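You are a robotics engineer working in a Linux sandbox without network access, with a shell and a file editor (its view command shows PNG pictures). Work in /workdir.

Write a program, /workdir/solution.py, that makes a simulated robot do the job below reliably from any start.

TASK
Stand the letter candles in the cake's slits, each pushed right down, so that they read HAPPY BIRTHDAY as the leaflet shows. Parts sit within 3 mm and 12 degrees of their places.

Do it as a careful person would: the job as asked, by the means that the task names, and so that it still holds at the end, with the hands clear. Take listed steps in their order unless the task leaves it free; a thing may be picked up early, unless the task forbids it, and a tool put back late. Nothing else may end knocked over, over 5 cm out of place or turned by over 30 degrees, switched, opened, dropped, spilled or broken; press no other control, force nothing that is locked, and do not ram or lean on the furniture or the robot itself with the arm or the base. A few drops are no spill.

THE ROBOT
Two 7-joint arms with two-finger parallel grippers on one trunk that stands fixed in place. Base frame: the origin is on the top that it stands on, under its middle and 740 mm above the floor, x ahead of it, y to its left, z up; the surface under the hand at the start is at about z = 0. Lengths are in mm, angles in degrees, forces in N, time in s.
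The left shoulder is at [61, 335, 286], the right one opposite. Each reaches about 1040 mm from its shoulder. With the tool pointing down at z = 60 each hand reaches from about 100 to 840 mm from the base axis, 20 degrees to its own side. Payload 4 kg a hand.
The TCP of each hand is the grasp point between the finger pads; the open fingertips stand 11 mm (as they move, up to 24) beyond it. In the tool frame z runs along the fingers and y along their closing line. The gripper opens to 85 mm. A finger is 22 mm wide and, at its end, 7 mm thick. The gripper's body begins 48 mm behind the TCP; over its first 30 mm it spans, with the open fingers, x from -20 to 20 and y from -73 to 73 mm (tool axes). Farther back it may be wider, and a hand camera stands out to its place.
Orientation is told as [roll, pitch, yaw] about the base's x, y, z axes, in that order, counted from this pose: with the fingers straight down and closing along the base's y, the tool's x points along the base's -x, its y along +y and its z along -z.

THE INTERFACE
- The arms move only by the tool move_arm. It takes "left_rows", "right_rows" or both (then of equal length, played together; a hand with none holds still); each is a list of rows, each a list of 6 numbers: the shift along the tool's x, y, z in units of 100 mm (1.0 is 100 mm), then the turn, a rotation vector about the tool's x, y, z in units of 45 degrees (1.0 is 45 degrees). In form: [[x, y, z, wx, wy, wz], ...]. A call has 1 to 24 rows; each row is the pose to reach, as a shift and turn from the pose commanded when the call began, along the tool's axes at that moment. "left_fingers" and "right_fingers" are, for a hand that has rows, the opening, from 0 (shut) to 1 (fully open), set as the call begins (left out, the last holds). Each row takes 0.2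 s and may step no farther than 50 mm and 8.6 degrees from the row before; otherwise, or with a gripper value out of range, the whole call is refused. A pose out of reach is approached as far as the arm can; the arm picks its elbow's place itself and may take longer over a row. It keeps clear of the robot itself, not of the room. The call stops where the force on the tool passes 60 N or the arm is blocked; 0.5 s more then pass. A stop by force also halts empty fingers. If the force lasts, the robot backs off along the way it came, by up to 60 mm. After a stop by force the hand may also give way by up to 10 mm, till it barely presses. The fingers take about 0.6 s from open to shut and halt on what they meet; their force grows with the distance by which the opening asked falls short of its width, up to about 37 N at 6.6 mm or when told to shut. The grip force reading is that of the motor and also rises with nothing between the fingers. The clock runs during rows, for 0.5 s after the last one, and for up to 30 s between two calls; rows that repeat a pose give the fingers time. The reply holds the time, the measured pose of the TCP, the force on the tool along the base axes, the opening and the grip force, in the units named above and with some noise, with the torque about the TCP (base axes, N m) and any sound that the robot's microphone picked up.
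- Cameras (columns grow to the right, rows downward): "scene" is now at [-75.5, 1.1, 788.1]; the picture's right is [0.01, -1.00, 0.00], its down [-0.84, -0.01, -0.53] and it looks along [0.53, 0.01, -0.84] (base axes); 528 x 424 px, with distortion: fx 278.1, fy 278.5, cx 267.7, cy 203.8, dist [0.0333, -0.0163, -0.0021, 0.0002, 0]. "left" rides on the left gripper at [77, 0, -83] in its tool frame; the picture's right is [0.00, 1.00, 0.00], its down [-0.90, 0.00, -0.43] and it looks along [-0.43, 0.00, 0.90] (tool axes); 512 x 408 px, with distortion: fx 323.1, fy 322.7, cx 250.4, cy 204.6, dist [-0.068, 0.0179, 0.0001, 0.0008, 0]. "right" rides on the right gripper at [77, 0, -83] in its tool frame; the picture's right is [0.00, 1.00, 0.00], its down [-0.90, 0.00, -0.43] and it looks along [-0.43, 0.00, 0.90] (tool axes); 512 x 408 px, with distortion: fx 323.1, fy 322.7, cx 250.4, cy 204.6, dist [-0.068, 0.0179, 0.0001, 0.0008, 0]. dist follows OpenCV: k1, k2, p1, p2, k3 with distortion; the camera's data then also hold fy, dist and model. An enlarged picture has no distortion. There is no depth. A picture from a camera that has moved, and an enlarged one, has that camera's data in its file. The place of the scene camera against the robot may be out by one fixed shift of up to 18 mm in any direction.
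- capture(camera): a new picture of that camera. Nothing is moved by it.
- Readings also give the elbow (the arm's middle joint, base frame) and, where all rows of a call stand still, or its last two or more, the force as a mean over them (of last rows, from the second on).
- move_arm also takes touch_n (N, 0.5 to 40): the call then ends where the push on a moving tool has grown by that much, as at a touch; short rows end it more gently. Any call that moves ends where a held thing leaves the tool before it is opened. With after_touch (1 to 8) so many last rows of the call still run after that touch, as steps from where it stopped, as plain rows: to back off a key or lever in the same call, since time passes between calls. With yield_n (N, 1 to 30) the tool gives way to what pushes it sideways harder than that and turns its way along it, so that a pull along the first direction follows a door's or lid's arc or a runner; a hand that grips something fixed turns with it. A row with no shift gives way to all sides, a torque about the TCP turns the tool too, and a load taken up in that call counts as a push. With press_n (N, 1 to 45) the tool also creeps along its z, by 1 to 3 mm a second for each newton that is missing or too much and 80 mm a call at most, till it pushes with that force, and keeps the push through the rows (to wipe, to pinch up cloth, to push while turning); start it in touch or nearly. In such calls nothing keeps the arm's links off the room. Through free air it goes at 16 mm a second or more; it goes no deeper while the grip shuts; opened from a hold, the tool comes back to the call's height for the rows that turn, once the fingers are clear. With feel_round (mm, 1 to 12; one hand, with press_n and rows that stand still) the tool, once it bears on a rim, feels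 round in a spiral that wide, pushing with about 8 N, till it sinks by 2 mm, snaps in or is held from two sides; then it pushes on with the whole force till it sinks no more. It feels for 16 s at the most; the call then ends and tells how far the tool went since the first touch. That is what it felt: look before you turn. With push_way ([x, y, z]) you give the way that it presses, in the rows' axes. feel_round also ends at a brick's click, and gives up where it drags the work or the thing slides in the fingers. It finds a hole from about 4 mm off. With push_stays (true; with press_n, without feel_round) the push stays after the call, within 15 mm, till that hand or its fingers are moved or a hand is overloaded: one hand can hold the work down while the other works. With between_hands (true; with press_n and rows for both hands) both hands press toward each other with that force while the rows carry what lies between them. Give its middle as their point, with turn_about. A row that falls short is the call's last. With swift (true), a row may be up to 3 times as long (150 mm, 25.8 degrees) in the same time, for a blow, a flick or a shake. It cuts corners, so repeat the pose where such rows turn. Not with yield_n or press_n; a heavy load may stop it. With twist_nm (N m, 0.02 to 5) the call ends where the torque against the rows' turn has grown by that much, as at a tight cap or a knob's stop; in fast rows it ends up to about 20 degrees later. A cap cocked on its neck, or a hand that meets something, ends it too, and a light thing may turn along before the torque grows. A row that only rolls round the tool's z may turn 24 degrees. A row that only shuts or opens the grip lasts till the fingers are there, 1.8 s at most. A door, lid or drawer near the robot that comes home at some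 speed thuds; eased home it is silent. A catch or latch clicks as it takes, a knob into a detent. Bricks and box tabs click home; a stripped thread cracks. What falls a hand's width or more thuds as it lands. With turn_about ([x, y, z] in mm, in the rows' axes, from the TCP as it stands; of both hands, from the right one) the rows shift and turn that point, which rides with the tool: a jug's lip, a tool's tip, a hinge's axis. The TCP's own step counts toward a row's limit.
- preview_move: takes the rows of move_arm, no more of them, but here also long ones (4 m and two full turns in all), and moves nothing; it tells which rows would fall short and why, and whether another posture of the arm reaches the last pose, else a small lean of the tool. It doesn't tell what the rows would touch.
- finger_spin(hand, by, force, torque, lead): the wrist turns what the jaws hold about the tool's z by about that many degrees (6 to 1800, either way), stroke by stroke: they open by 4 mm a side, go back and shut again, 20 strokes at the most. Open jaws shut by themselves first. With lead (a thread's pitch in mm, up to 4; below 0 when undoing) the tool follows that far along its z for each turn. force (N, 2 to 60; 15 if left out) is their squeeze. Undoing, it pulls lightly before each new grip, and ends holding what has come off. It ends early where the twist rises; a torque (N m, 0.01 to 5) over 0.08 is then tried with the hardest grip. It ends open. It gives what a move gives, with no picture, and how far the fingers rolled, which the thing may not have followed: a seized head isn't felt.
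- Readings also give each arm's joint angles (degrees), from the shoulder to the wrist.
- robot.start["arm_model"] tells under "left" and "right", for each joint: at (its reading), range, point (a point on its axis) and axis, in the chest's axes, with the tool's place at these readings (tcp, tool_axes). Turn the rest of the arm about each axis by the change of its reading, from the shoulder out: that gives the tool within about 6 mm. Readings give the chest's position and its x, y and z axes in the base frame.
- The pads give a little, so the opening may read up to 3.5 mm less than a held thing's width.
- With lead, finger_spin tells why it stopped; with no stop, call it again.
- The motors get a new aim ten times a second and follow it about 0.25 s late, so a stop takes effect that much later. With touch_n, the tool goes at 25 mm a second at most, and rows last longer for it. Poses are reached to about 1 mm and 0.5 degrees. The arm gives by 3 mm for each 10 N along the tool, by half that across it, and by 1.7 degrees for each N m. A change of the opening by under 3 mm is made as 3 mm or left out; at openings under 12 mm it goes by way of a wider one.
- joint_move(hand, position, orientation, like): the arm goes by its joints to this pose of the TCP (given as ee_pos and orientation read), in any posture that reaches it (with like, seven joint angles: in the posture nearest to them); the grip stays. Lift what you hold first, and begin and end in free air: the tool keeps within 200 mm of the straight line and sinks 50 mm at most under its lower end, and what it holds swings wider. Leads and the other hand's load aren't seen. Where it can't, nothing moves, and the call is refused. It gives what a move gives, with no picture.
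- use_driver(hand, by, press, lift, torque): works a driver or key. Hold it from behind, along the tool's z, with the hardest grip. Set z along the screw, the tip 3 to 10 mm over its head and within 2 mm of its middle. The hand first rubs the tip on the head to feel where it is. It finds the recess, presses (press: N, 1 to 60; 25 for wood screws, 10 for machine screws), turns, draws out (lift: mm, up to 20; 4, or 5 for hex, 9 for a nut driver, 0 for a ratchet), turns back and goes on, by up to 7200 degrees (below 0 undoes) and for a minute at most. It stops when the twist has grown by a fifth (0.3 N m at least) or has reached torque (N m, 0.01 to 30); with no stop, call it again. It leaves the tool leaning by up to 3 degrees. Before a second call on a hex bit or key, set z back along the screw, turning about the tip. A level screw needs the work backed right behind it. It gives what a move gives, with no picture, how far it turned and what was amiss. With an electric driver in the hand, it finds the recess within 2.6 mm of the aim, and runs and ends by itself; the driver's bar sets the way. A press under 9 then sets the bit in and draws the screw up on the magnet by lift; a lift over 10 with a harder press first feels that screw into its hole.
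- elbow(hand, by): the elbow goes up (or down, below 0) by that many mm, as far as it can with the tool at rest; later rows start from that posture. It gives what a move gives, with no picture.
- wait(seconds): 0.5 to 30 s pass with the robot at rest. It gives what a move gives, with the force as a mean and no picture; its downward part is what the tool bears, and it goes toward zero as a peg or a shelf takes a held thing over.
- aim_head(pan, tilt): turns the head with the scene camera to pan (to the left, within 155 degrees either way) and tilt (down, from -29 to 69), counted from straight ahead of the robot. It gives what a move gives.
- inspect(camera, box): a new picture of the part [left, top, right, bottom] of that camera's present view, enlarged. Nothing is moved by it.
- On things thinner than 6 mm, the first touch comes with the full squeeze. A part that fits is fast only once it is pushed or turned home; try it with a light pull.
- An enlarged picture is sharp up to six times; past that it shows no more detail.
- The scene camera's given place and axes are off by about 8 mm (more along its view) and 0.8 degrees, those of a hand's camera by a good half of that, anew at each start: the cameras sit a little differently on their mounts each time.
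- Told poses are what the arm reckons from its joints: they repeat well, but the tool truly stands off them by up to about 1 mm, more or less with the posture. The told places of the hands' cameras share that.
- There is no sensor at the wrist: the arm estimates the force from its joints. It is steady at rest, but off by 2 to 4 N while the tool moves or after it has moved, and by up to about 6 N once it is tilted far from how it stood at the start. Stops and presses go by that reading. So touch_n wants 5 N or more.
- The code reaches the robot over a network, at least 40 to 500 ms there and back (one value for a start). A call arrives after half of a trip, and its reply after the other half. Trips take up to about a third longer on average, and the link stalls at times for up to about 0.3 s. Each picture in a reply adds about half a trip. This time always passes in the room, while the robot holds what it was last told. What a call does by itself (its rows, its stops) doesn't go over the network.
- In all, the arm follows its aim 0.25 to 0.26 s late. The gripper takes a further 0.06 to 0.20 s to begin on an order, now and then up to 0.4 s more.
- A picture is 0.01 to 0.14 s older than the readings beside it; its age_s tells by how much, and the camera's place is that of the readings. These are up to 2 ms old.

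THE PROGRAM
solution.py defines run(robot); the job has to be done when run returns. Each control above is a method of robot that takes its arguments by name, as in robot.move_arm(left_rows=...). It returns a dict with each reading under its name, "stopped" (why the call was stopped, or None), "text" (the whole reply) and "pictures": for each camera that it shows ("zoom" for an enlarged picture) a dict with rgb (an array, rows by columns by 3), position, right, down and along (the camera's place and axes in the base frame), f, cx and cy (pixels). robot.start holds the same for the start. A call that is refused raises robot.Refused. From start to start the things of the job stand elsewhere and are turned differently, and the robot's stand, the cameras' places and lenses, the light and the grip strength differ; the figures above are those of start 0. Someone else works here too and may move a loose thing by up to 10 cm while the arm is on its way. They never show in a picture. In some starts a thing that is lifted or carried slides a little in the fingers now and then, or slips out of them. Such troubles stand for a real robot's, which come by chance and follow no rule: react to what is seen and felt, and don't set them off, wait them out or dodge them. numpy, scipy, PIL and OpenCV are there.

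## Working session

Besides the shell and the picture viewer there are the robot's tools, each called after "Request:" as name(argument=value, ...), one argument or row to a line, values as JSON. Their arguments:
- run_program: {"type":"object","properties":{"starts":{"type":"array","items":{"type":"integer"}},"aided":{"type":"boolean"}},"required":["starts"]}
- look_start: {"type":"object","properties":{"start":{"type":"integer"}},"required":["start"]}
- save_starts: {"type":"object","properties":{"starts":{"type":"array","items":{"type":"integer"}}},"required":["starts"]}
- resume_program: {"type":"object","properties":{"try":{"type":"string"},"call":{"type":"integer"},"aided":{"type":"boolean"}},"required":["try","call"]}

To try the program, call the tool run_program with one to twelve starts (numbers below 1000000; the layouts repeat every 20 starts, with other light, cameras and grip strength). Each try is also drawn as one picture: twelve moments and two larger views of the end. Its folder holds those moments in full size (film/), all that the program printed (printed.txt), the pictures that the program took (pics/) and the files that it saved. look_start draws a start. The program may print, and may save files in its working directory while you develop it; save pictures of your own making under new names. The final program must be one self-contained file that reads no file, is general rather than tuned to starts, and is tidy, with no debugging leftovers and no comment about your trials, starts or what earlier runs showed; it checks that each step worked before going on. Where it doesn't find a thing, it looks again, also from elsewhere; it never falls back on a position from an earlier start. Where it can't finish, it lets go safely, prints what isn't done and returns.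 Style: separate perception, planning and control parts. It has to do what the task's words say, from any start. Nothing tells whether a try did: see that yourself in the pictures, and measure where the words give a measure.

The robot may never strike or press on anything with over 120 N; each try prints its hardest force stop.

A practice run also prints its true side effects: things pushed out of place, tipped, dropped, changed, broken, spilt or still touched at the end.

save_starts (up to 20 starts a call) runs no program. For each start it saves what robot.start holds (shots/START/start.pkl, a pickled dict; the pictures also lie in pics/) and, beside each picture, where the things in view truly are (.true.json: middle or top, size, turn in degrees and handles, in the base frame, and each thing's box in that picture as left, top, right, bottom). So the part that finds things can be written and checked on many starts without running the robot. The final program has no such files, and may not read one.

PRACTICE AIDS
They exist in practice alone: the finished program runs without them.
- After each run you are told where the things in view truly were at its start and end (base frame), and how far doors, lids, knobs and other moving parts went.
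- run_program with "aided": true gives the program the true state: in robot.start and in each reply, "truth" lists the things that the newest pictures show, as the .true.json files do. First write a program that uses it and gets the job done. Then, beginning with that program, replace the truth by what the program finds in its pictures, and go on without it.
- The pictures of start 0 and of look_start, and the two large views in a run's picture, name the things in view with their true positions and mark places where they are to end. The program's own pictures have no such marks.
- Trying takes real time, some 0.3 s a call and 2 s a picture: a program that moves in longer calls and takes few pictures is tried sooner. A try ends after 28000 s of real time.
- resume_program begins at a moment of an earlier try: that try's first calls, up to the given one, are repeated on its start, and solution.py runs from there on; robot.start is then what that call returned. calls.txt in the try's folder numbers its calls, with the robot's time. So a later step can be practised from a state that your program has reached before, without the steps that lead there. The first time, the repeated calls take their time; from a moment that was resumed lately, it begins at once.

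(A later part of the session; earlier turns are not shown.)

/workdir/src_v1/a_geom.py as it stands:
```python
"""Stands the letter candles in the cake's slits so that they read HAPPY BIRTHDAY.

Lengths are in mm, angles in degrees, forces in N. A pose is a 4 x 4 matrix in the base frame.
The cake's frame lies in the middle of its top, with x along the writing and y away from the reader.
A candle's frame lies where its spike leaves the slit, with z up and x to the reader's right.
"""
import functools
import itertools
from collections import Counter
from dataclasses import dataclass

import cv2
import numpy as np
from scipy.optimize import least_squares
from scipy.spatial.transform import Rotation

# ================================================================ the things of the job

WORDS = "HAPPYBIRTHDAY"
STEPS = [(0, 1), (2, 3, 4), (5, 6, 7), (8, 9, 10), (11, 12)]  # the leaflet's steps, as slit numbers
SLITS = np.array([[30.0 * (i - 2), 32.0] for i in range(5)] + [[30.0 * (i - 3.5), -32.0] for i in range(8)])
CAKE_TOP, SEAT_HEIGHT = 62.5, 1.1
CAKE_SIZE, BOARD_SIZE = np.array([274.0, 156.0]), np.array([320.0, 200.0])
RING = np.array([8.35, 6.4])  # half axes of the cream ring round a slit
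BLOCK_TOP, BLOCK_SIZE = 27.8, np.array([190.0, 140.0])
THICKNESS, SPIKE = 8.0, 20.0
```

```bash
cd /workdir && ls && cat build.sh && wc -l src/*.py && cat src/e_job.py
```

```text
base.py
build.sh
cal1.py
e1.py
e2.py
geo.py
inh.py
kin.py
lib.py
mont.py
my
pics
plantest.py
runs
shots
show.py
solution.py
src
src_old
src_v1
start0
t1.py
t10.py
t11.py
t12.py
t13.py
t14.py
t15.py
t16.py
t17.py
t18.py
t19.py
t2.py
t20.py
t21.py
t22.py
t23.py
t24.py
t25.py
t26.py
t27.py
t28.py
t29.py
t3.py
t30.py
t31.py
t32.py
t33.py
t34.py
t35.py
t4.py
t5.py
t6.py
t7.py
t8.py
t9.py
#!/bin/bash
cd /workdir
cat src/a_geom.py src/a2_letters.py src/a3_geom.py src/b*.py src/c*.py src/d*.py src/e*.py > solution.py
for extra in "$@"; do cat src/$extra.py >> solution.py; done
python -c "import ast;ast.parse(open('/workdir/solution.py').read())" && wc -l solution.py && awk 'length>120' src/[a-e]*.py | head
   32 src/a2_letters.py
   82 src/a3_geom.py
   27 src/a_geom.py
   69 src/b1_view.py
  133 src/b2_cake.py
   84 src/b3_candle.py
   84 src/b4_edges.py
   97 src/b5_find.py
   51 src/b6_fallen.py
  192 src/c_plan.py
  178 src/d_ctl.py
  298 src/e_job.py
   64 src/z_dev.py
   33 src/z_drop.py
   11 src/z_exam.py
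 1435 total


# ================================================================ control: the job

PICK_OPENING, RELEASE_OPENING, SPIKE_OPENING = 26, 22, 16
CLEAR_HEIGHT = 38  # above a grip, the fingers are clear of the letter
PUSH_PAST = 0.9  # how far past its seat a candle is aimed, so that its foot comes to bear
TOUCH, SEATING_TOUCH = 5, 3  # with short rows, these stay under the 7 N that dent a cake
RUB = 9  # a spike may rub this hard on its way down a slit
SEARCH = [(0, 0), (0, 1.2), (0, -1.2), (2.5, 0), (-2.5, 0), (5, 0), (-5, 0)]  # where round a slit a spike is tried
ROUNDS = 14


@dataclass(eq=False)
class Load:
    """A candle in the fingers, with the (view, pose) pair that shows how it sat there at first."""
    move: Move
    grip: np.ndarray
    reference: tuple = None
    attempts: int = 0


class Job:
    def __init__(self, robot):
        self.body = Body(robot)
        self.eyes = Eyes(self.body)
        self.calibrated, self.cake, self.load = False, None, None
        self.slits, self.stock = [None] * len(WORDS), []
        self.vacant = None  # the pose that the latest candle was taken from
        self.astray = None  # a candle that is unaccounted for, where it was last known to be
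        self.failures, self.finger_offsets = Counter(), {hand: [] for hand in SIDE}

    # ---- looking

    def spot_cake(self):
        """Searches for the cake; gives the camera that saw it, its view and the pose seen."""
        doubt = 6 if self.calibrated else 36
        for camera in self.eyes.lookouts():
            for guess in rough_cakes(self.eyes.look(camera))[:1]:
                view = self.eyes.zoom(camera, guess[:3, 3], 180)
                fits = [find_cake(view, guess @ upright(0, 0, 0, way), 24, doubt) for way in (0, 180)]
                seen, counts = max(fits, key=lambda fit: fit[1].sum())
                if np.sum(counts >= 3) >= 11:
                    self.cake = level_cake(view, seen)
                    return camera, view, seen
        raise Setback("the cake is not to be seen")

    def calibrate(self):
        """Learns how each camera sits, from the rings on the cake."""
        _, _, before = self.spot_cake()
        for hand in SIDE:
            arm, views = self.body.use(hand), []
            for pose in calibration_poses(hand, self.cake):
                arm.rest_at(pose, opening=PICK_OPENING)
                views.append(self.eyes.look(hand))
            seen, counts = zip(*(find_cake(view, self.cake, 50, 21) for view in views))
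            if min(map(sum, counts)) < 80:
                raise Setback(f"the {hand} camera doesn't find the cake")
            cake = self.cake = self.eyes.learn(hand, views, seen, self.cake, cake_known=False)
        camera, view, after = self.spot_cake()
        if camera == "scene":
            if gap(before, after)[0] > 8:
                raise Setback("the cake has moved")
            self.eyes.learn(camera, [view], [after], cake, cake_known=True)
        self.calibrated = True

    def unfinished(self):
        return [slit for slit, candle in enumerate(self.slits) if not is_seated(candle, slit)]

    def missing(self):
        """The letters that are still needed but nowhere to be found."""
        known = filter(None, [*self.stock, self.load and self.load.move.candle, self.astray])
        return Counter(WORDS[slit] for slit in self.unfinished()) - Counter(candle.letter for candle in known)

    def examine(self, slit):
        """What stands in a slit, seen from close by and square to its row, where no neighbour hides it."""
        hands = [hand for hand, arm in self.body.arms.items() if not arm.gripping]
        hand, pose = plan_face_view(seat_pose(self.cake, slit), hands)
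        self.body.use(hand).rest_at(pose)
        cake, counts = refine_cake(self.eyes.look(hand), self.cake)
        if counts.sum() < 30:
            raise Setback("the cake is not where it was")
        return read_slit(self.eyes.zoom(hand, apply(seat_pose(cake, slit), (0, 0, 22)), 42), cake, slit)

    def survey(self):
        """Finds the cake, what stands in its slits, and the candles that are still needed."""
        if self.load and not (arm := self.body.arms[self.load.move.hand]).gripping:
            self.astray, self.load = Candle(self.load.move.candle.letter, arm.pose, 0), None
        _, view, _ = self.spot_cake()
        for slit, known in enumerate(self.slits):
            seen = read_slit(view, self.cake, slit)
            if (seen or known) and not (is_seated(seen, slit) and is_seated(known, slit)):
                self.slits[slit] = self.examine(slit)
        self.stock = [self.slits[slit] for slit in self.unfinished() if self.slits[slit]]
        lookouts = self.eyes.lookouts()
        while self.missing() and (camera := next(lookouts, None)):
            for block in find_blocks(self.eyes.look(camera), self.cake):
                self.stock = distinct(self.stock + find_standing(self.eyes.zoom(camera, block[:3, 3], 125), block))

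    def sight(self, hand, candle, span):
        """A closer look at a standing candle."""
        candle = fit_standing(self.eyes.zoom(hand, apply(candle.pose, (0, 0, 16)), 28 + span), candle, span)
        if candle.quality < 0.5:
            raise Setback(f"the {candle.letter} is not where it stood")
        return candle

    def find_fallen(self):
        """The candle that went astray if it has fallen over, else None."""
        letter, lost_at = self.astray.letter, self.astray.pose[:3, 3]
        studied = [apply(seat_pose(self.cake, slit), (0, 0, 16)) for slit, candle in enumerate(self.slits)
                   if is_seated(candle, slit) and candle.letter == letter]
        for camera in self.eyes.lookouts():
            spots = [place for view in self.eyes.sweep_table(camera) for place in fallen_spots(view, letter, self.cake)]
            for place in sorted(spots, key=lambda place: apart(place, lost_at)):
                if apart(place, lost_at) < 220 and len(studied) < 8 and all(apart(place, p) > 20 for p in studied):
                    studied.append(place)
                    hand, poses = plan_views_round(place)
                    candle = fit_fallen([self.eyes.zoom_from(hand, pose, place, 60) for pose in poses], letter, place)
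                    if candle.quality > 0.58 and candle.pose[2, 2] < 0.7:
                        return candle
        return None

    # ---- handling

    def grasp(self, arm, move):
        """Shuts the fingers on a candle's faces, after two closer looks; gives the load."""
        candle = self.sight(move.hand, move.candle, 9)
        arm.glide(candle.pose @ raised(move.grip, CLEAR_HEIGHT), opening=PICK_OPENING)
        candle = self.sight(move.hand, candle, 3)
        goal = candle.pose @ move.grip
        arm.follow([goal], touch_n=RUB)
        if gap(arm.pose, goal)[0] > 3:
            raise Setback(f"the fingers met something above the {candle.letter}")
        arm.close(THICKNESS - 2, THICKNESS + 2)
        grip = move.grip @ twist(untwist(inverse(goal) @ arm.pose) * (1, 0, 1, 0, 1, 0))
        return Load(Move(candle, move.slit, move.hand, move.grip), grip)

    def pick(self, move):
        """Takes a standing candle and lifts it out."""
        arm = self.body.use(move.hand)
        arm.travel(move.candle.pose @ move.grip)
        self.load = self.grasp(arm, move)
        self.vacant = self.load.move.candle.pose
        self.stock.remove(move.candle)
        self.slits = [None if other is move.candle else other for other in self.slits]
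        arm.glide(raised(arm.aim, 14))
        self.load.reference = self.view_load(arm)
        arm.glide(raised(arm.aim, 16), aloft(arm.aim))

    def hand_over(self, holder, letter, held):
        """Passes a candle that is held by its spike, at `held` in the tool's frame, to the other hand."""
        taker = self.body.arms[OTHER[holder.hand]]
        holder.travel(offer_pose(holder.hand))
        candle = Candle(letter, holder.pose @ held, 1)
        move = plan_move(self.cake, self.slits, [candle], taker.hand, self.failures, [taker.hand])
        if not move:
            raise Setback(f"the {taker.hand} hand can't take the {letter} to its slit")
        taker.travel(candle.pose @ raised(move.grip, 110))
        try:
            self.load, self.astray = self.grasp(taker, move), None
        except Setback:
            taker.follow([candle.pose @ raised(move.grip, 110)])
            raise
        holder.open(PICK_OPENING)
        holder.glide(holder.aim @ frame((0, 0, -80)))
        self.load.reference = self.view_load(taker)

    def rescue(self, candle):
        """Lifts a fallen candle by its spike for the other hand to take; failing that, lays it down again."""
        hand, goal = plan_spike_grip(candle)
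        arm = self.body.use(hand)
        arm.travel(goal)
        arm.glide(goal @ frame((0, 0, -45)), opening=SPIKE_OPENING)
        arm.follow([goal], step=1.3, touch_n=TOUCH)
        if gap(arm.pose, goal)[0] > 3.5:
            raise Setback(f"the fingers can't get at the fallen {candle.letter}")
        arm.close(EMPTY, THICKNESS + 1)
        goal, self.stock = arm.pose, [other for other in self.stock if gap(other.pose, candle.pose)[0] > 25]
        try:
            arm.glide(aloft(goal))
            self.hand_over(arm, candle.letter, inverse(goal) @ candle.pose)
        finally:
            if arm.gripping:
                self.body.use(hand).travel(goal)
                arm.glide(raised(goal, 40))
                arm.follow([goal], step=1.3, touch_n=TOUCH)
                arm.open(SPIKE_OPENING)

    def recover(self):
        """Gets the candle that went astray back into the fingers, or gives it up."""
        letter = self.astray.letter
        self.failures[letter] += 1
        wanted = self.failures[letter] <= 3 and any(WORDS[slit] == letter for slit in self.unfinished())
        if candle := wanted and self.find_fallen():
            self.astray = candle
            self.rescue(candle)
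        self.astray = None

    def view_load(self, arm):
        """A close view of the load with the pose that it should have; notes where the fingers are seen."""
        view = self.eyes.zoom(arm.hand, apply(arm.pose @ inverse(self.load.grip), (0, 0, 14)), 26)
        self.finger_offsets[arm.hand].append(finger_offset(view, arm.pose))
        return view, arm.pose @ inverse(self.load.grip)

    def lower_into(self, arm, seat):
        """Feels for the slit and pushes the load down in it; tells whether its spike went in."""
        load, now = self.load, self.view_load(arm)
        slide = measure_slide(load.move.candle.letter, load.reference or now, now)
        grip = frame(-slide) @ load.grip @ frame((0, -np.median(self.finger_offsets[arm.hand]), 0))
        for aside in SEARCH:
            goal = seat @ frame((*aside, 0)) @ grip
            arm.glide(raised(goal, SPIKE + 5))
            if arm.follow([raised(goal, SPIKE - 5)], step=0.5, touch_n=TOUCH):
                arm.follow([raised(goal, 2.5)], step=1.3, touch_n=RUB)
                arm.follow([raised(goal, -PUSH_PAST)], step=0.3, touch_n=SEATING_TOUCH)
                return True
        return False

    def let_go(self, arm):
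        arm.open(RELEASE_OPENING)
        self.load = None
        arm.glide(raised(arm.aim, CLEAR_HEIGHT))

    def deliver(self):
        """Carries the load to its slit, pushes it right down and lets go."""
        load, slit = self.load, self.load.move.slit
        arm = self.body.use(load.move.hand)
        load.attempts += 1
        arm.travel(seat_pose(self.cake, slit) @ load.grip)
        cake, counts = refine_cake(self.eyes.look(arm.hand), self.cake)
        if counts[slit] < 10:
            raise Setback(f"the slit for the {WORDS[slit]} is not where it was")
        self.cake = cake
        arm.glide(*(raised(seat_pose(cake, slit) @ load.grip, height) for height in (62, 35)))
        cake, counts = refine_cake(self.eyes.look(arm.hand), cake)
        seat = seat_pose(cake if counts.sum() > 40 else self.cake, slit)
        if not self.lower_into(arm, seat):
            raise Setback(f"the {WORDS[slit]} didn't enter its slit")
        self.let_go(arm)
        candle = fit_in_slit(self.eyes.zoom(arm.hand, apply(seat, (0, 0, 18)), 36), WORDS[slit], seat)
        if candle.quality < 0.4 or gap(candle.pose, seat)[0] > 6:
            self.astray = candle
            raise Setback(f"the {WORDS[slit]} doesn't look seated")
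        self.slits[slit] = Candle(candle.letter, seat, candle.quality)

    def put_back(self):
        """Lowers the load to where it was taken from and lets go."""
        arm = self.body.use(self.load.move.hand)
        arm.travel(self.vacant @ self.load.grip)
        arm.glide(*(raised(self.vacant @ self.load.grip, height) for height in (62, 35)))
        if not self.lower_into(arm, self.vacant):
            self.astray = Candle(self.load.move.candle.letter, self.vacant, 0)
        self.let_go(arm)

    def work(self):
        """Moves candles into slits for as long as there are both; tells whether it did anything."""
        busy = bool(self.load or self.astray)
        if self.astray and not self.load:
            self.recover()
        if self.load:
            move = self.load.move
            reach = best_swivel(move.hand, seat_pose(self.cake, move.slit) @ move.grip)[0]
            if self.load.attempts >= 2 or self.slits[move.slit] or reach >= OUT_OF_REACH:
                self.put_back()
                return True
            self.deliver()
        while move := plan_move(self.cake, self.slits, self.stock, self.body.active, self.failures):
            busy, choice = True, (move.candle.letter, move.hand, np.sign(move.grip[0, 0]))
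            self.failures[choice] += 1
            self.pick(move)
            self.deliver()
            self.failures[choice] -= 1
        return busy

    def finish(self):
        """Leaves the hands empty and clear, and tells what isn't done."""
        try:
            if self.load and self.body.arms[self.load.move.hand].gripping:
                self.put_back()
            self.body.park()
        except Setback as setback:
            print(f"The hands may not be clear: {setback}.")
        left = ", ".join(f"{WORDS[slit]} (slit {slit + 1})" for slit in self.unfinished())
        print(f"Not done: {left}." if left else "All candles are seated: HAPPY BIRTHDAY.")


def run(robot):
    job = Job(robot)
    for _ in range(ROUNDS):
        try:
            if not job.calibrated:
                job.calibrate()
            job.survey()
            if not job.work():
                break
        except (Setback, ValueError, cv2.error) as setback:  # the last two: a fit that has nothing to go by
            print(f"Looking again: {setback}.")
    job.finish()
```

```bash
cd /workdir && cat src/d_ctl.py src/c_plan.py
```

```text
# ================================================================ control: arms and cameras

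EMPTY = 1.2  # fingers that are shut farther than this hold nothing


class Setback(Exception):
    """A step didn't work, so the scene has to be looked at afresh."""


class Arm:
    """One arm; `aim` is the pose last commanded, and `gripping` tells that a candle should be in its fingers."""

    def __init__(self, body, hand):
        self.body, self.hand = body, hand
        self.aim, self.gripping = self.pose, False

    def reading(self, name):
        return self.body.state[f"{self.hand}_{name}"]

    @property
    def pose(self):
        rotation = Rotation.from_euler("xyz", self.reading("orientation"), degrees=True).as_matrix()
        return frame(self.reading("ee_pos"), rotation @ TOOL_DOWN)

    def arrive(self, reply, goal):
        """Takes in a move's outcome; tells whether the tool got there with what it held."""
        shift, angle = gap(self.pose, goal)
        arrived = not reply["stopped"] and shift < 3 and angle < 2
        self.aim = goal @ twist(0.3 * untwist(inverse(goal) @ self.pose)) if arrived else self.pose
        if self.gripping and self.reading("finger_gap") < EMPTY:
            self.gripping = False
            raise Setback("the candle is not in the fingers")
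        return arrived

    def follow(self, waypoints, opening=None, step=48.0, **options):
        """Goes through the waypoints in straight lines; tells whether it got to the last."""
        poses = []
        for last, waypoint in itertools.pairwise([self.aim, *waypoints]):
            move = untwist(inverse(last) @ waypoint)
            count = int(max(np.linalg.norm(move[:3]) / step, np.linalg.norm(move[3:]) / 8)) + 1
            poses += [last @ twist(move * k / count) for k in range(1, count + 1)]
        if opening is not None:
            options[f"{self.hand}_fingers"] = opening / 85
        for first in range(0, len(poses), 24):
            part = poses[first:first + 24]
            rows = [(untwist(inverse(self.aim) @ pose) / [100, 100, 100, 45, 45, 45]).tolist() for pose in part]
            if not self.arrive(self.body.call("move_arm", **{f"{self.hand}_rows": rows}, **options), part[-1]):
                return False
        return True

    def glide(self, *waypoints, **options):
        """As `follow`, where nothing should be in the way; it ends at rest."""
        if not self.follow([*waypoints, waypoints[-1], waypoints[-1]], **options):
            raise Setback(f"the {self.hand} arm fell short")

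    def swing(self, goal):
        """Goes by the joints to the standoff of a goal; tells whether it got there."""
        last = joint_angles(self.hand, standoff(goal), best_swivel(self.hand, goal)[1])
        for joints in route(self.hand, np.array(self.reading("joint angles")), last):
            pose = tool_pose(self.hand, joints)
            angles = Rotation.from_matrix(pose[:3, :3] @ TOOL_DOWN).as_euler("xyz", degrees=True)
            reply = self.body.call("joint_move", hand=self.hand, position=pose[:3, 3].tolist(),
                                   orientation=angles.tolist(), like=joints.tolist())
            if not self.arrive(reply, pose):
                return False
        return True

    def travel(self, goal):
        """Lifts the tool and swings it to the standoff of a goal, if need be by way of open space."""
        if self.aim[2, 3] < TRAVEL_Z - 3:
            self.follow([aloft(self.aim)])
        if not self.swing(goal):
            self.follow([frame((320, 200 * SIDE[self.hand], 260), self.aim[:3, :3])])
            if not self.swing(goal):
                raise Setback(f"the {self.hand} arm finds no way")

    def rest_at(self, pose, **options):
        self.travel(pose)
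        self.glide(pose, **options)

    def park(self):
        if gap(self.aim, park_pose(self.hand))[0] > 10:
            if self.aim[0, 3] > FRONT_X and self.aim[2, 3] > TRAVEL_Z + 60:
                self.follow([frame((FRONT_X, self.aim[1, 3], max(self.aim[2, 3], 310)), self.aim[:3, :3])])
            self.travel(park_pose(self.hand))

    def close(self, least, most):
        """Shuts the fingers on something of that thickness; opens them again if they find anything else."""
        opening = self.reading("finger_gap")
        self.follow([self.aim], 0)
        if not least < self.reading("finger_gap") < most:
            self.open(opening)
            raise Setback("the fingers didn't shut on the candle as they should")
        self.gripping = True

    def open(self, opening):
        self.gripping = False
        self.follow([self.aim], opening)


class Body:
    """The robot with its latest readings. One arm works at a time while the other is parked."""

    def __init__(self, robot):
        self.robot, self.state = robot, robot.start
        self.arms = {hand: Arm(self, hand) for hand in SIDE}
        self.active = None

    def call(self, name, **arguments):
        try:
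            reply = getattr(self.robot, name)(**arguments)
        except self.robot.Refused as refusal:
            if name in ("capture", "inspect"):
                raise Setback(f"a picture was refused ({refusal})") from refusal
            return {"stopped": str(refusal)}
        if "left_ee_pos" in reply:
            self.state = reply
        return reply

    def use(self, hand):
        self.arms[OTHER[hand]].park()
        self.active = hand
        return self.arms[hand]

    def park(self):
        for arm in sorted(self.arms.values(), key=lambda arm: arm.hand != self.active):
            arm.park()
        self.active = None


class Eyes:
    """The three cameras, with what has been learnt of their mounts and colour casts."""

    def __init__(self, body):
        self.body, self.first = body, body.robot.start["pictures"]
        self.mounts = {camera: np.eye(4) for camera in self.first}
        self.gains = {camera: np.ones(3) for camera in self.first}
        self.first_tools = {hand: arm.pose for hand, arm in body.arms.items()}

    def look(self, camera):
        picture = self.body.call("capture", camera=camera)["pictures"][camera]
        return View(picture, self.mounts[camera], self.gains[camera])

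    def zoom(self, camera, centre, radius):
        lens = View(self.first[camera], self.mounts[camera])
        if camera in SIDE:
            lens.pose = self.body.arms[camera].pose @ inverse(self.first_tools[camera]) @ lens.pose
        picture = self.body.call("inspect", camera=camera, box=lens.box(centre, radius))["pictures"]["zoom"]
        return View(picture, self.mounts[camera], self.gains[camera])

    def zoom_from(self, hand, pose, centre, radius):
        self.body.use(hand).rest_at(pose)
        return self.zoom(hand, centre, radius)

    def sweep_table(self, camera):
        """Views that together show, in enough detail for a letter, what a camera sees of the workplace."""
        if camera in SIDE:
            return [self.look(camera)]
        return [self.zoom(camera, np.array([330, y, 0]), 230) for y in (-340, 0, 340)]

    def learn(self, camera, views, seen, cake, cake_known):
        """Calibrates a camera on its views of the cake; gives the cake's pose."""
        mount, cake, misfit = calibrate(views, seen, cake, 5 if camera in SIDE else 14, cake_known)
        if misfit > 0.25:
            raise Setback(f"the {camera} camera's views of the cake don't agree")
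        self.mounts[camera], self.gains[camera] = mount, self.gains[camera] * colour_gain(views, seen)
        return cake

    def lookouts(self):
        """Cameras to search with, each brought to its place in turn."""
        self.body.park()
        yield "scene"
        for hand in SIDE:
            for pose in lookout_poses(hand):
                self.body.use(hand).travel(pose)
                yield hand


# ================================================================ planning: postures and routes

UPPER_ARM, FOREARM, WRIST_TO_TCP = 420.8, 314.4, 309.5
FINGERTIPS = 24.0  # how far they stand beyond the TCP when nearly shut
TRAVEL_Z = 180.0  # a carried candle clears the standing ones
OUT_OF_REACH = 100.0  # the strain of a posture that the arm can't take


def shoulder(hand):
    return np.array([60.0, 330.0 * SIDE[hand], 286.0])


def joint_signs(hand):
    s = SIDE[hand]
    return np.array([-s, 1, s, 1, s, 1, s])


def wrist(tool):
    return tool[:3, 3] - WRIST_TO_TCP * tool[:3, 2]


def zyz_angles(rotation, nearest_zero):
    """Of a rotation's two sets of z-y-z angles, the one whose given angle is nearest to zero."""
    a = np.degrees(np.arctan2(rotation[1, 2], rotation[0, 2]))
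    b = np.degrees(np.arccos(np.clip(rotation[2, 2], -1, 1)))
    c = np.degrees(np.arctan2(rotation[2, 1], -rotation[2, 0]))
    return min([a, b, c], [wrap(a + 180), -b, wrap(c + 180)], key=lambda angles: abs(angles[nearest_zero]))


def joint_angles(hand, tool, swivel=0):
    """The posture for a tool pose, with the elbow turned outward from upright by `swivel`."""
    line = wrist(tool) - shoulder(hand)
    reach = np.clip(np.linalg.norm(line), 150, UPPER_ARM + FOREARM - 0.01)
    bend = np.degrees(np.arccos((reach ** 2 - UPPER_ARM ** 2 - FOREARM ** 2) / (2 * UPPER_ARM * FOREARM)))
    lift = np.degrees(np.arccos((reach ** 2 + UPPER_ARM ** 2 - FOREARM ** 2) / (2 * UPPER_ARM * reach)))
    upper = (turn("z", np.degrees(np.arctan2(line[1], line[0])))
             @ turn("y", np.degrees(np.arctan2(np.hypot(*line[:2]), line[2])))
             @ turn("z", -swivel * SIDE[hand]) @ turn("y", -lift))
    rest = (upper @ turn("y", bend)).T @ tool[:3, :3] @ turn("z", 180)
    return np.array([*zyz_angles(upper, 2), bend, *zyz_angles(rest, 0)]) * joint_signs(hand)


def tool_pose(hand, joints):
    pose = frame(shoulder(hand))
    lengths = (0, 0, UPPER_ARM, 0, FOREARM, 0, WRIST_TO_TCP)
    for axis, angle, length in zip("zyzyzyz", joints * joint_signs(hand), lengths):
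        pose = pose @ frame(rotation=turn(axis, angle)) @ frame((0, 0, length))
    return pose @ frame(rotation=turn("z", 180))


def aloft(tool):
    """The tool lifted straight up to the travelling height."""
    return raised(tool, max(0.0, TRAVEL_Z - tool[2, 3]))


def standoff(tool):
    """The tool backed off along its fingers to the travelling height, from where its camera sees past them."""
    return tool @ frame((0, 0, max(0.0, TRAVEL_Z - tool[2, 3]) / min(tool[2, 2], -0.5)))


def strain(hand, poses, swivel):
    """A cost for coming close to the joints' limits or to the other shoulder in any of these poses."""
    total, joints = 0.0, [joint_angles(hand, pose, swivel) for pose in poses]
    for pose, q in zip(poses, joints):
        clearance = min(np.linalg.norm(p - shoulder(OTHER[hand])) for p in (wrist(pose), apply(pose, (0, 0, -200))))
        spare = np.array([(145 - q[3]) / 12, (q[3] - 15) / 30, (117 - abs(q[5])) / 20, (175 - abs(q[6])) / 30,
                          (clearance - 130) / 100])
        total += 7 * np.sum(np.clip(1 - spare, 0, None) ** 2) + OUT_OF_REACH * np.sum(spare < 0.2)
    return total + OUT_OF_REACH * (np.ptp([q[4] + q[6] for q in joints]) > 150) + (swivel / 20) ** 2


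def best_swivel(hand, tool):
    """The least strain of working at a pose, and the elbow's swivel for it."""
    poses = [tool, aloft(tool), standoff(tool)]
    plain = strain(hand, poses, 0)
    if plain < 1:
        return plain, 0
    return min((plain, 0), *((strain(hand, poses, swivel), swivel) for swivel in (20, -20, 40)))


def route(hand, start, goal, depth=0):
    """Postures to pass so that a swing of the joints neither dips nor bulges toward the leaflets."""
    ends = [tool_pose(hand, q)[:3, 3] for q in (start, goal)]
    points = np.array([tool_pose(hand, q)[:3, 3] for q in np.linspace(start, goal, 11)])
    low, far = min(TRAVEL_Z, *(end[2] for end in ends)), max(FRONT_X, *(end[0] for end in ends))
    direct = np.linalg.norm(points - np.linspace(*ends, 11), axis=1).max() < 170
    if depth == 2 or (direct and points[:, 2].min() > low - 12 and points[:, 0].max() < far + 12):
        return [goal]
    middle = (start + goal) / 2
    via = tool_pose(hand, middle)
    via[0, 3], via[2, 3] = min(via[0, 3], far - 20), max(via[2, 3], low + 10)
    while joint_angles(hand, via)[3] > 138:
        via = raised(via, 10)
    q = joint_angles(hand, via)
    q[6] = np.clip(middle[6] + wrap(q[6] - middle[6]), -170, 170)
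    return route(hand, start, q, depth + 1) + route(hand, q, goal, depth + 1)


def looking_down(hand, x, y, z, yaw):
    return frame((x, y, z), turn("z", yaw * SIDE[hand]) @ TOOL_DOWN)


def park_pose(hand):
    """Out at the side, where the arm hides nothing from the scene camera."""
    return looking_down(hand, 225, 625 * SIDE[hand], 230, 180)


def lookout_poses(hand):
    return [looking_down(hand, 330, y * SIDE[hand], 330, yaw) for y, yaw in ((300, 180), (0, 180), (300, 60))]


def calibration_poses(hand, cake):
    """Views of the cake from several sides and heights."""
    views = ((230, 40, 50), (190, 130, -50), (170, 130, 50), (200, 220, 0))
    return [looking_down(hand, *cake[:2, 3], z, yaw) @ frame((-20, aside, 0)) for z, yaw, aside in views]


def plan_views_round(place):
    """The hand and its poses from which a camera most easily sees a place from three sides."""
    options = []
    for hand, first, lean in itertools.product(SIDE, (-40, 0, 40), (10, 0)):
        poses = [standoff(looking_down(hand, *place, first + more) @ frame(rotation=turn("y", -lean)))
                 for more in (0, 100, 200)]
        cost = sum(best_swivel(hand, pose)[0] for pose in poses) - lean / 3 - SIDE[hand] * place[1] / 40
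        options.append((cost, hand, poses))
    return min(options, key=lambda option: option[0])[1:]


def plan_face_view(seat, hands):
    """The hand and its pose from which a camera most easily sees the face of a letter in that seat."""
    options = []
    for hand, way, lean in itertools.product(hands, (90, -90), (20, 10, 0)):
        goal = seat @ frame((0, 0, 16), turn("z", way) @ TOOL_DOWN @ turn("y", -lean))
        options.append((best_swivel(hand, standoff(goal))[0] - lean / 5 + wrist(goal)[0] / 100, hand, standoff(goal)))
    return min(options, key=lambda option: option[0])[1:]


# ================================================================ planning: grips and order

@dataclass(eq=False)
class Move:
    """One candle's way to its slit; `grip` is the tool's pose in the candle's frame."""
    candle: Candle
    slit: int
    hand: str
    grip: np.ndarray


def face_grip(side, lean):
    """A pinch of the letter's two faces, with the camera to one side and the fingers leaning along the face."""
    rotation = np.diag([side, -side, -1.0]) @ turn("y", -lean)
    pad_middle = (0, 0, 8 + 8 * abs(np.sin(np.radians(lean))) - 11 * rotation[2, 2])
    return frame(pad_middle - (FINGERTIPS - 11) * rotation[:, 2], rotation)


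def is_seated(candle, slit):
    return bool(candle) and candle.letter == WORDS[slit] and candle.pose[2, 3] < CAKE_TOP + SEAT_HEIGHT + 2.5


def plan_spike_grip(candle):
    """The hand and its pose for pinching a fallen candle's spike from above, with the camera over its tip."""
    across = np.cross((0, 0, 1), candle.pose[:3, 2])
    yaw, slope = np.degrees([np.arctan2(-across[0], across[1]), np.arcsin(candle.pose[2, 2])])
    rotation = turn("z", yaw) @ TOOL_DOWN @ turn("y", -slope / 2)
    goal = frame(apply(candle.pose, (0, 0, -14)), rotation) @ frame((0, 0, 2 - FINGERTIPS))
    hand = min(SIDE, key=lambda hand: best_swivel(hand, goal)[0] - SIDE[hand] * goal[1, 3] / 40)
    return hand, goal


def offer_pose(hand):
    """Where a hand that holds a spike turns the letter up and toward the other hand."""
    return looking_down(hand, 320, 0, 260, -90) @ frame(rotation=turn("y", -45))


def plan_move(cake, slits, stock, active, failures, hands=tuple(SIDE)):
    """The easiest move of the earliest step that can be worked on, or None."""
    for step in STEPS:
        pairs = [(candle, slit) for slit in step for candle in stock
                 if candle.letter == WORDS[slit] and slits[slit] in (None, candle)]
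        options = []
        for (candle, slit), hand, side, lean in itertools.product(pairs, hands, (1, -1), range(-35, 16, 5)):
            grip = face_grip(side, lean)
            strained = sum(best_swivel(hand, pose @ grip)[0] for pose in (candle.pose, seat_pose(cake, slit)))
            cost = strained + (lean / 15) ** 2 + np.linalg.norm(wrist(candle.pose @ grip) - shoulder(hand)) / 150
            cost += 3 * (hand != active) + 0.5 * (side < 0) + 8 * failures[candle.letter, hand, side]
            if strained < OUT_OF_REACH:
                options.append((cost, Move(candle, slit, hand, grip)))
        if options:
            return min(options, key=lambda option: option[0])[1]
    return None
```

```bash
cd /workdir && cat src/a_geom.py src/a2_letters.py src/a3_geom.py src/b1_view.py src/b2_cake.py
```

```text
"""Stands the letter candles in the cake's slits so that they read HAPPY BIRTHDAY.

Lengths are in mm, angles in degrees, forces in N. A pose is a 4 x 4 matrix in the base frame.
The cake's frame lies in the middle of its top, with x along the writing and y away from the reader.
A candle's frame lies where its spike leaves the slit, with z up and x to the reader's right.
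"""
import functools
import itertools
from collections import Counter
from dataclasses import dataclass

import cv2
import numpy as np
from scipy.optimize import least_squares
from scipy.spatial.transform import Rotation

# ================================================================ the things of the job

WORDS = "HAPPYBIRTHDAY"
STEPS = [(0, 1), (2, 3, 4), (5, 6, 7), (8, 9, 10), (11, 12)]  # the leaflet's steps, as slit numbers
SLITS = np.array([[30.0 * (i - 2), 32.0] for i in range(5)] + [[30.0 * (i - 3.5), -32.0] for i in range(8)])
CAKE_TOP, SEAT_HEIGHT = 62.5, 1.1
CAKE_SIZE, BOARD_SIZE = np.array([274.0, 156.0]), np.array([320.0, 200.0])
RING = np.array([8.35, 6.4])  # half axes of the cream ring round a slit
BLOCK_TOP, BLOCK_SIZE = 27.8, np.array([190.0, 140.0])
THICKNESS, SPIKE = 8.0, 20.0
FRONT_X = 370.0  # the leaflets stand beyond this and beyond the cake's board


def mirrored(half):
    return half + [(-x, z) for x, z in reversed(half)]


# Outlines of the letters, then of their holes: x to the reader's right of the spike, z above the foot.
OUTLINES = {
    "H": [mirrored([(5.3, 13), (5.3, 2), (10.5, 2), (10.5, 30), (5.3, 30), (5.3, 18.2)])],
    "A": [mirrored([(3.9, 7.8), (5.5, 2), (10.7, 2), (3.1, 30)])],
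    "Y": [mirrored([(2.6, 2), (2.6, 14.8), (11.5, 28), (8.8, 30), (6.7, 30), (0.1, 20)])],
    "I": [mirrored([(7.5, 2), (7.5, 7), (2.6, 7), (2.6, 25), (7.5, 25), (7.5, 30)])],
    "T": [mirrored([(2.6, 2), (2.6, 25), (10.5, 25), (10.5, 30)])],
    "P": [[(-10.5, 2), (-5.3, 2), (-5.3, 11.8), (1.8, 11.8), (7.6, 14.5), (10.2, 21), (7.5, 27.5), (2, 30),
           (-10.5, 30)],
          [(-5.3, 17), (2, 17), (4.6, 21), (2, 25), (-5.3, 25)]],
    "B": [[(-10.5, 2), (2, 2), (8, 4.3), (10.4, 10.5), (8.2, 16.5), (7, 18), (8.3, 22.5), (6.2, 28), (0.5, 30),
           (-10.5, 30)]],
    "R": [[(-10.5, 2), (-5.3, 2), (-5.3, 13), (-1, 13), (5.4, 2), (11.3, 2), (4.5, 14), (7.3, 15.6), (9.6, 22),
           (7.3, 28), (1.7, 30), (-10.5, 30)]],
    "D": [[(-10.5, 2), (-3, 2), (6.4, 5.8), (10.6, 16), (6.4, 26.2), (-3, 30), (-10.5, 30)],
          [(-5.3, 7), (2.5, 10), (5, 16), (2.5, 22), (-5.3, 25)]],
}

# Wax colours: hue and its leeway in degrees, least and most saturation, least brightness.
COLOURS = {
    "H": (3, 12, 0.47, 1.1, 40), "A": (27, 8, 0.62, 1.1, 55), "P": (50, 10, 0.55, 1.1, 45),
    "Y": (110, 35, 0.28, 1.1, 28), "T": (175, 22, 0.30, 1.1, 35), "B": (218, 20, 0.40, 1.1, 35),
    "I": (275, 30, 0.26, 1.1, 32), "R": (338, 19, 0.24, 0.58, 52), "D": (0, 360, -0.1, 0.19, 58),
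}
WOOD, CHOCOLATE, CREAM = (27, 20, 0.22, 0.62, 25), (10, 24, 0.12, 0.75, 0), (46, 16, 0.14, 0.48, 60)
CREAM_RGB = np.array([143.0, 135.0, 103.0])


# ================================================================ geometry

SIDE = {"left": 1, "right": -1}
OTHER = {"left": "right", "right": "left"}
TOOL_DOWN = np.diag([-1.0, 1.0, -1.0])


def frame(position=(0, 0, 0), rotation=np.eye(3)):
    pose = np.eye(4)
    pose[:3, 3], pose[:3, :3] = position, rotation
    return pose


def turn(axis, degrees):
    c, s = np.cos(np.radians(degrees)), np.sin(np.radians(degrees))
    i, j = {"x": (1, 2), "y": (2, 0), "z": (0, 1)}[axis]
    rotation = np.eye(3)
    rotation[i, i] = rotation[j, j] = c
    rotation[i, j], rotation[j, i] = -s, s
    return rotation


def upright(x, y, z, yaw):
    return frame((x, y, z), turn("z", yaw))


def twist(values):
    """The pose for a shift and a rotation vector."""
    return frame(values[:3], Rotation.from_rotvec(values[3:6], degrees=True).as_matrix())


def untwist(pose):
    return np.r_[pose[:3, 3], Rotation.from_matrix(pose[:3, :3]).as_rotvec(degrees=True)]


def inverse(pose):
    return frame(-pose[:3, :3].T @ pose[:3, 3], pose[:3, :3].T)


def apply(pose, points):
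    return np.asarray(points, float) @ pose[:3, :3].T + pose[:3, 3]


def raised(pose, by):
    return frame((0, 0, by)) @ pose


def gap(a, b):
    """The distance and the angle between two poses."""
    step = untwist(inverse(a) @ b)
    return np.linalg.norm(step[:3]), np.linalg.norm(step[3:])


def apart(a, b):
    """The level distance between two points."""
    return np.hypot(*(a - b)[:2])


def yaw_of(pose):
    return np.degrees(np.arctan2(pose[1, 0], pose[0, 0]))


def wrap(degrees):
    return (degrees + 180) % 360 - 180


def within(pose, size, points):
    """Whether points lie over the rectangle of that size round a pose."""
    return np.all(np.abs(apply(inverse(pose), points)[..., :2]) < np.asarray(size) / 2, -1)


def plane_grid(plane, width, height, step):
    x, y = (step * np.arange(-round(side / 2 / step), round(side / 2 / step) + 1) for side in (width, height))
    x, y = np.meshgrid(x, y)
    return apply(plane, np.stack([x, y, 0 * x], -1))


def seat_pose(cake, slit):
    """The pose of a candle that is pushed right down in that slit."""
    return cake @ frame((*SLITS[slit], SEAT_HEIGHT))


# ================================================================ perception: cameras

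class View:
    """A picture with its camera model; `mount` corrects the camera's told pose, `gain` its colour cast."""

    def __init__(self, picture, mount=np.eye(4), gain=np.ones(3)):
        u, _, v = np.linalg.svd(np.c_[picture["right"], picture["down"], picture["along"]])
        self.told = frame(picture["position"], u @ v)
        self.pose = self.told @ mount
        self.rgb = np.asarray(picture["rgb"], np.float32) * np.float32(gain)
        self.focal = np.array([picture["f"], picture.get("fy", picture["f"])])
        self.centre = np.array([picture["cx"], picture["cy"]])
        self.dist = np.array(picture.get("dist", np.zeros(5)), float)
        self.size = np.array(self.rgb.shape[1::-1])

    def project(self, points):
        local = (np.asarray(points, float) - self.pose[:3, 3]) @ self.pose[:3, :3]
        depth = np.maximum(local[..., 2], 1.0)
        x, y = local[..., 0] / depth, local[..., 1] / depth
        k1, k2, p1, p2, _ = self.dist
        r = np.minimum(x * x + y * y, 2.5)
        g = 1 + r * (k1 + k2 * r)
        u = x * g + 2 * p1 * x * y + p2 * (r + 2 * x * x)
        v = y * g + p1 * (r + 2 * y * y) + 2 * p2 * x * y
        return np.stack([u, v], -1) * self.focal + self.centre

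    def locate(self, pixel, height):
        """The point at that height which the pixel shows."""
        flat = cv2.undistortPoints(np.array([[(pixel - self.centre) / self.focal]]), np.eye(3), self.dist)
        ray = self.pose[:3, :3] @ np.r_[flat.ravel(), 1]
        return self.pose[:3, 3] + ray * (height - self.pose[2, 3]) / ray[2]

    def scale(self, point):
        """Pixels to the millimetre at that point."""
        return self.focal[0] / max(apply(inverse(self.pose), point)[2], 1.0)

    def sees(self, points, margin=2):
        pixels = self.project(points)
        return np.all((pixels >= margin) & (pixels <= self.size - 1 - margin), -1)

    def sample(self, image, points):
        return cv2.remap(image, self.project(points).astype(np.float32), None, cv2.INTER_LINEAR)

    def box(self, centre, radius):
        """The part of the picture that holds a ball of that radius."""
        corners = self.project(centre + radius * np.r_[self.pose[:3, :2].T, -self.pose[:3, :2].T])
        low = np.clip(corners.min(0), 0, self.size - 24)
        return np.r_[low, np.clip(corners.max(0), low + 24, self.size)].astype(int).tolist()


def membership(rgb, colour):
    """How surely each pixel has that colour, from 0 to 1."""
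    hue, leeway, palest, fullest, darkest = colour
    h, s, v = cv2.split(cv2.cvtColor(np.float32(rgb), cv2.COLOR_RGB2HSV))
    margins = [(leeway - np.abs(wrap(h - hue))) / 5, (s - palest) / 0.1, (fullest - s) / 0.1, (v - darkest) / 16]
    return np.clip(0.5 + np.min(margins, 0), 0, 1)


def sweep(height, step, score):
    """The peaks, best first, of a score that is worked out on level grids of all turns over the workplace."""
    peaks = []
    for yaw in range(-180, 0, 4):
        grid = plane_grid(upright(330, 0, height, yaw), 1500, 1500, step)
        scores = score(grid)
        best = (scores > 0.7 * scores.max()) & (scores == cv2.dilate(scores, np.ones((31, 31))))
        peaks += [(value, upright(*place, yaw)) for value, place in zip(scores[best], grid[best])]
    return [pose for _, pose in sorted(peaks, key=lambda peak: -peak[0]) if 80 < pose[0, 3] < 600]


# ================================================================ perception: the cake

RING_SAMPLES = 24


def ring_distance(flat):
    """Distance from a piped ring's centre line, for points told from the middle of its slit."""
    radius = np.linalg.norm(flat / RING, axis=-1) + 1e-9
    return (radius - 1) * radius / (np.linalg.norm(flat / RING ** 2, axis=-1) + 1e-9)


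@functools.cache
def cake_template(step):
    """The cake's top from above: a cream border and a cream ring round each slit."""
    flat = plane_grid(np.eye(4), *CAKE_SIZE, step)[..., :2]
    border = np.any(np.abs(flat) > CAKE_SIZE / 2 - 10, -1)
    blur = 0.7 + 0.5 * step
    rings = np.exp(-(np.abs(ring_distance(flat[..., None, :] - SLITS)).min(-1) / blur) ** 2) * 1.2 / blur
    return np.float32(border + rings)


def rough_cakes(view):
    """Poses at which a view shows a dark chocolate top with a cream border, best first."""
    step, smooth = 4.0, cv2.GaussianBlur(view.rgb, (0, 0), 0.7)
    chocolate = membership(smooth, CHOCOLATE) * np.clip((120 - smooth.max(-1)) / 30, 0, 1)
    inner = within(np.eye(4), CAKE_SIZE - 20, plane_grid(np.eye(4), *CAKE_SIZE, step))
    parts = ((chocolate, inner / np.sum(inner)), (membership(smooth, CREAM), ~inner / np.sum(~inner)))
    return sweep(CAKE_TOP, step, lambda grid: np.prod(
        [cv2.filter2D(view.sample(colour, grid), -1, part) for colour, part in parts], 0))


def match_cake(view, guesses, span, step):
    """Slides each guess by up to `span`; gives the pose that looks most like the cake."""
    green = cv2.GaussianBlur(view.rgb[..., 1], (0, 0), 0.7)
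    kernel = np.ones((2 * round(8 / step) + 1,) * 2, np.uint8)
    results = []
    for guess in guesses:
        top = view.sample(green, plane_grid(guess, *(CAKE_SIZE + 2 * span), step))
        cream = cv2.morphologyEx(top, cv2.MORPH_TOPHAT, kernel) + np.float32(1e-3) * top
        likeness = cv2.matchTemplate(cream, cake_template(step), cv2.TM_CCOEFF_NORMED)
        _, best, _, place = cv2.minMaxLoc(likeness)
        shift = (np.array(place) - (np.array(likeness.shape[::-1]) - 1) / 2) * step
        results.append((best, guess @ frame((*shift, 0))))
    return max(results, key=lambda result: result[0])[1]


def ring_points(view, cake, reach):
    """Camera rays to the cream rings, searched within `reach` of where they should be, and their slits."""
    angles = np.linspace(0, 2 * np.pi, RING_SAMPLES, endpoint=False)
    unit = np.c_[np.cos(angles), np.sin(angles)]
    normal = unit / RING / np.linalg.norm(unit / RING, axis=1)[:, None]
    step, flank = 0.25, 7
    offsets = np.arange(-reach - step * flank, reach + step * flank + 1e-6, step)
    flat = SLITS[:, None, None] + (unit * RING)[None, :, None] + normal[None, :, None] * offsets[:, None]
    points = apply(cake, np.pad(flat.reshape(-1, len(offsets), 2), ((0, 0), (0, 0), (0, 1))))
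    colour = cv2.GaussianBlur(view.sample(view.rgb, points), (5, 1), 1.0)
    green = colour[..., 1]
    ridge = green[:, flank:-flank] - np.maximum(green[:, :-2 * flank], green[:, 2 * flank:])
    rows, peak, height = np.arange(len(green)), ridge.argmax(1) + flank, ridge.max(1)
    r, g, b = colour[rows, peak].T + 1
    good = (height > np.maximum(0.2 * g, 10)) & (r > 0.9 * g) & (r < 1.6 * g) & (b > 0.4 * g) & (b < g)
    good &= view.sees(points[:, 0]) & view.sees(points[:, -1])
    near = peak[:, None] + np.arange(-flank, flank + 1)
    weight = np.clip(green[rows[:, None], near] - (g - 1 - 0.6 * height)[:, None], 0, None) + 1e-6
    found = np.einsum("ij,ijk->ik", weight / weight.sum(1)[:, None], points[rows[:, None], near])
    return apply(inverse(view.pose), found[good]), rows[good] // RING_SAMPLES


def ring_errors(camera, cake, rays, slits):
    local = inverse(cake) @ camera
    rays = rays @ local[:3, :3].T
    return ring_distance((local[:3, 3] - rays * (local[2, 3] / rays[:, 2:]))[:, :2] - SLITS[slits])


def refine_cake(view, cake, free_height=False):
    """Fits the cake's pose to its rings; gives it with the number of points of each ring that agree."""
    for reach in (3.0, 2.0, 1.0):
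        rays, slits = ring_points(view, cake, reach)
        if len(rays) < 12:
            return cake, np.zeros(len(SLITS), int)

        def errors(p):
            prior = [p[2] * (0.05 if free_height else 100), p[3] * 0.5]
            return np.r_[ring_errors(view.pose, cake @ upright(*p), rays, slits), prior]
        fit = least_squares(errors, np.zeros(4), loss="cauchy", f_scale=0.3 * reach)
        cake = cake @ upright(*fit.x)
    return cake, np.bincount(slits[np.abs(fit.fun[:-2]) < 0.4], minlength=len(SLITS))


def find_cake(view, guess, span, doubt):
    """The cake near a guess, for a camera whose height is off by up to `doubt`; also its ring point counts."""
    def variants(pose, angles, heights):
        pixel = view.project(pose[:3, 3])
        return [upright(*view.locate(pixel, pose[2, 3] + height), yaw_of(pose) + angle)
                for angle in angles for height in heights]
    cake = match_cake(view, variants(guess, (-3, 0, 3), np.linspace(-doubt, doubt, 7)), span, 2.0)
    cake = match_cake(view, variants(cake, range(-2, 3), np.linspace(-doubt, doubt, 3) / 6), 4, 1.0)
    return refine_cake(view, cake, free_height=True)


def level_cake(view, cake):
    """The cake's pose moved along the line of sight to its known height."""
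    return upright(*view.locate(view.project(cake[:3, 3]), CAKE_TOP), yaw_of(cake))


def calibrate(views, seen, cake, spread, cake_known):
    """The mount that makes all views agree on one cake; gives it, that cake and the worst view's misfit."""
    rings = [ring_points(view, pose, 1.5) for view, pose in zip(views, seen)]
    priors = np.r_[np.full(3, 0.5 / spread), np.full(3, 0.5 / 0.7), np.full(3, 100.0 * cake_known)]

    def misfits(p):
        moved = cake @ upright(p[6], p[7], 0, p[8])
        return [ring_errors(view.told @ twist(p), moved, *ring) for view, ring in zip(views, rings)]

    def offsets(p):
        moved = cake @ upright(p[6], p[7], 0, p[8])
        corners = np.c_[SLITS[[0, 4, 5, 12]], np.zeros(4)]
        return np.r_[np.ravel([apply(view.told @ twist(p) @ inverse(view.pose) @ pose, corners) - apply(moved, corners)
                               for view, pose in zip(views, seen)]), p * priors]
    start = least_squares(offsets, np.zeros(9)).x
    p = least_squares(lambda p: np.r_[np.concatenate(misfits(p)), p * priors], start, loss="soft_l1", f_scale=0.3).x
    return twist(p), cake @ upright(p[6], p[7], 0, p[8]), max(np.median(np.abs(misfit)) for misfit in misfits(p))


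def colour_gain(views, cakes):
    """Channel gains that bring the cream border to its true colour."""
    flat = plane_grid(np.eye(4), *(CAKE_SIZE - 4), 1.0)
    border = flat[np.any(np.abs(flat[..., :2]) > CAKE_SIZE / 2 - 8, -1)][None]
    colours = np.concatenate([view.sample(view.rgb, apply(cake, border))[view.sees(apply(cake, border))]
                              for view, cake in zip(views, cakes)])
    return CREAM_RGB / np.median(colours[colours[:, 1] > np.median(colours[:, 1]) * 0.95], 0)
```

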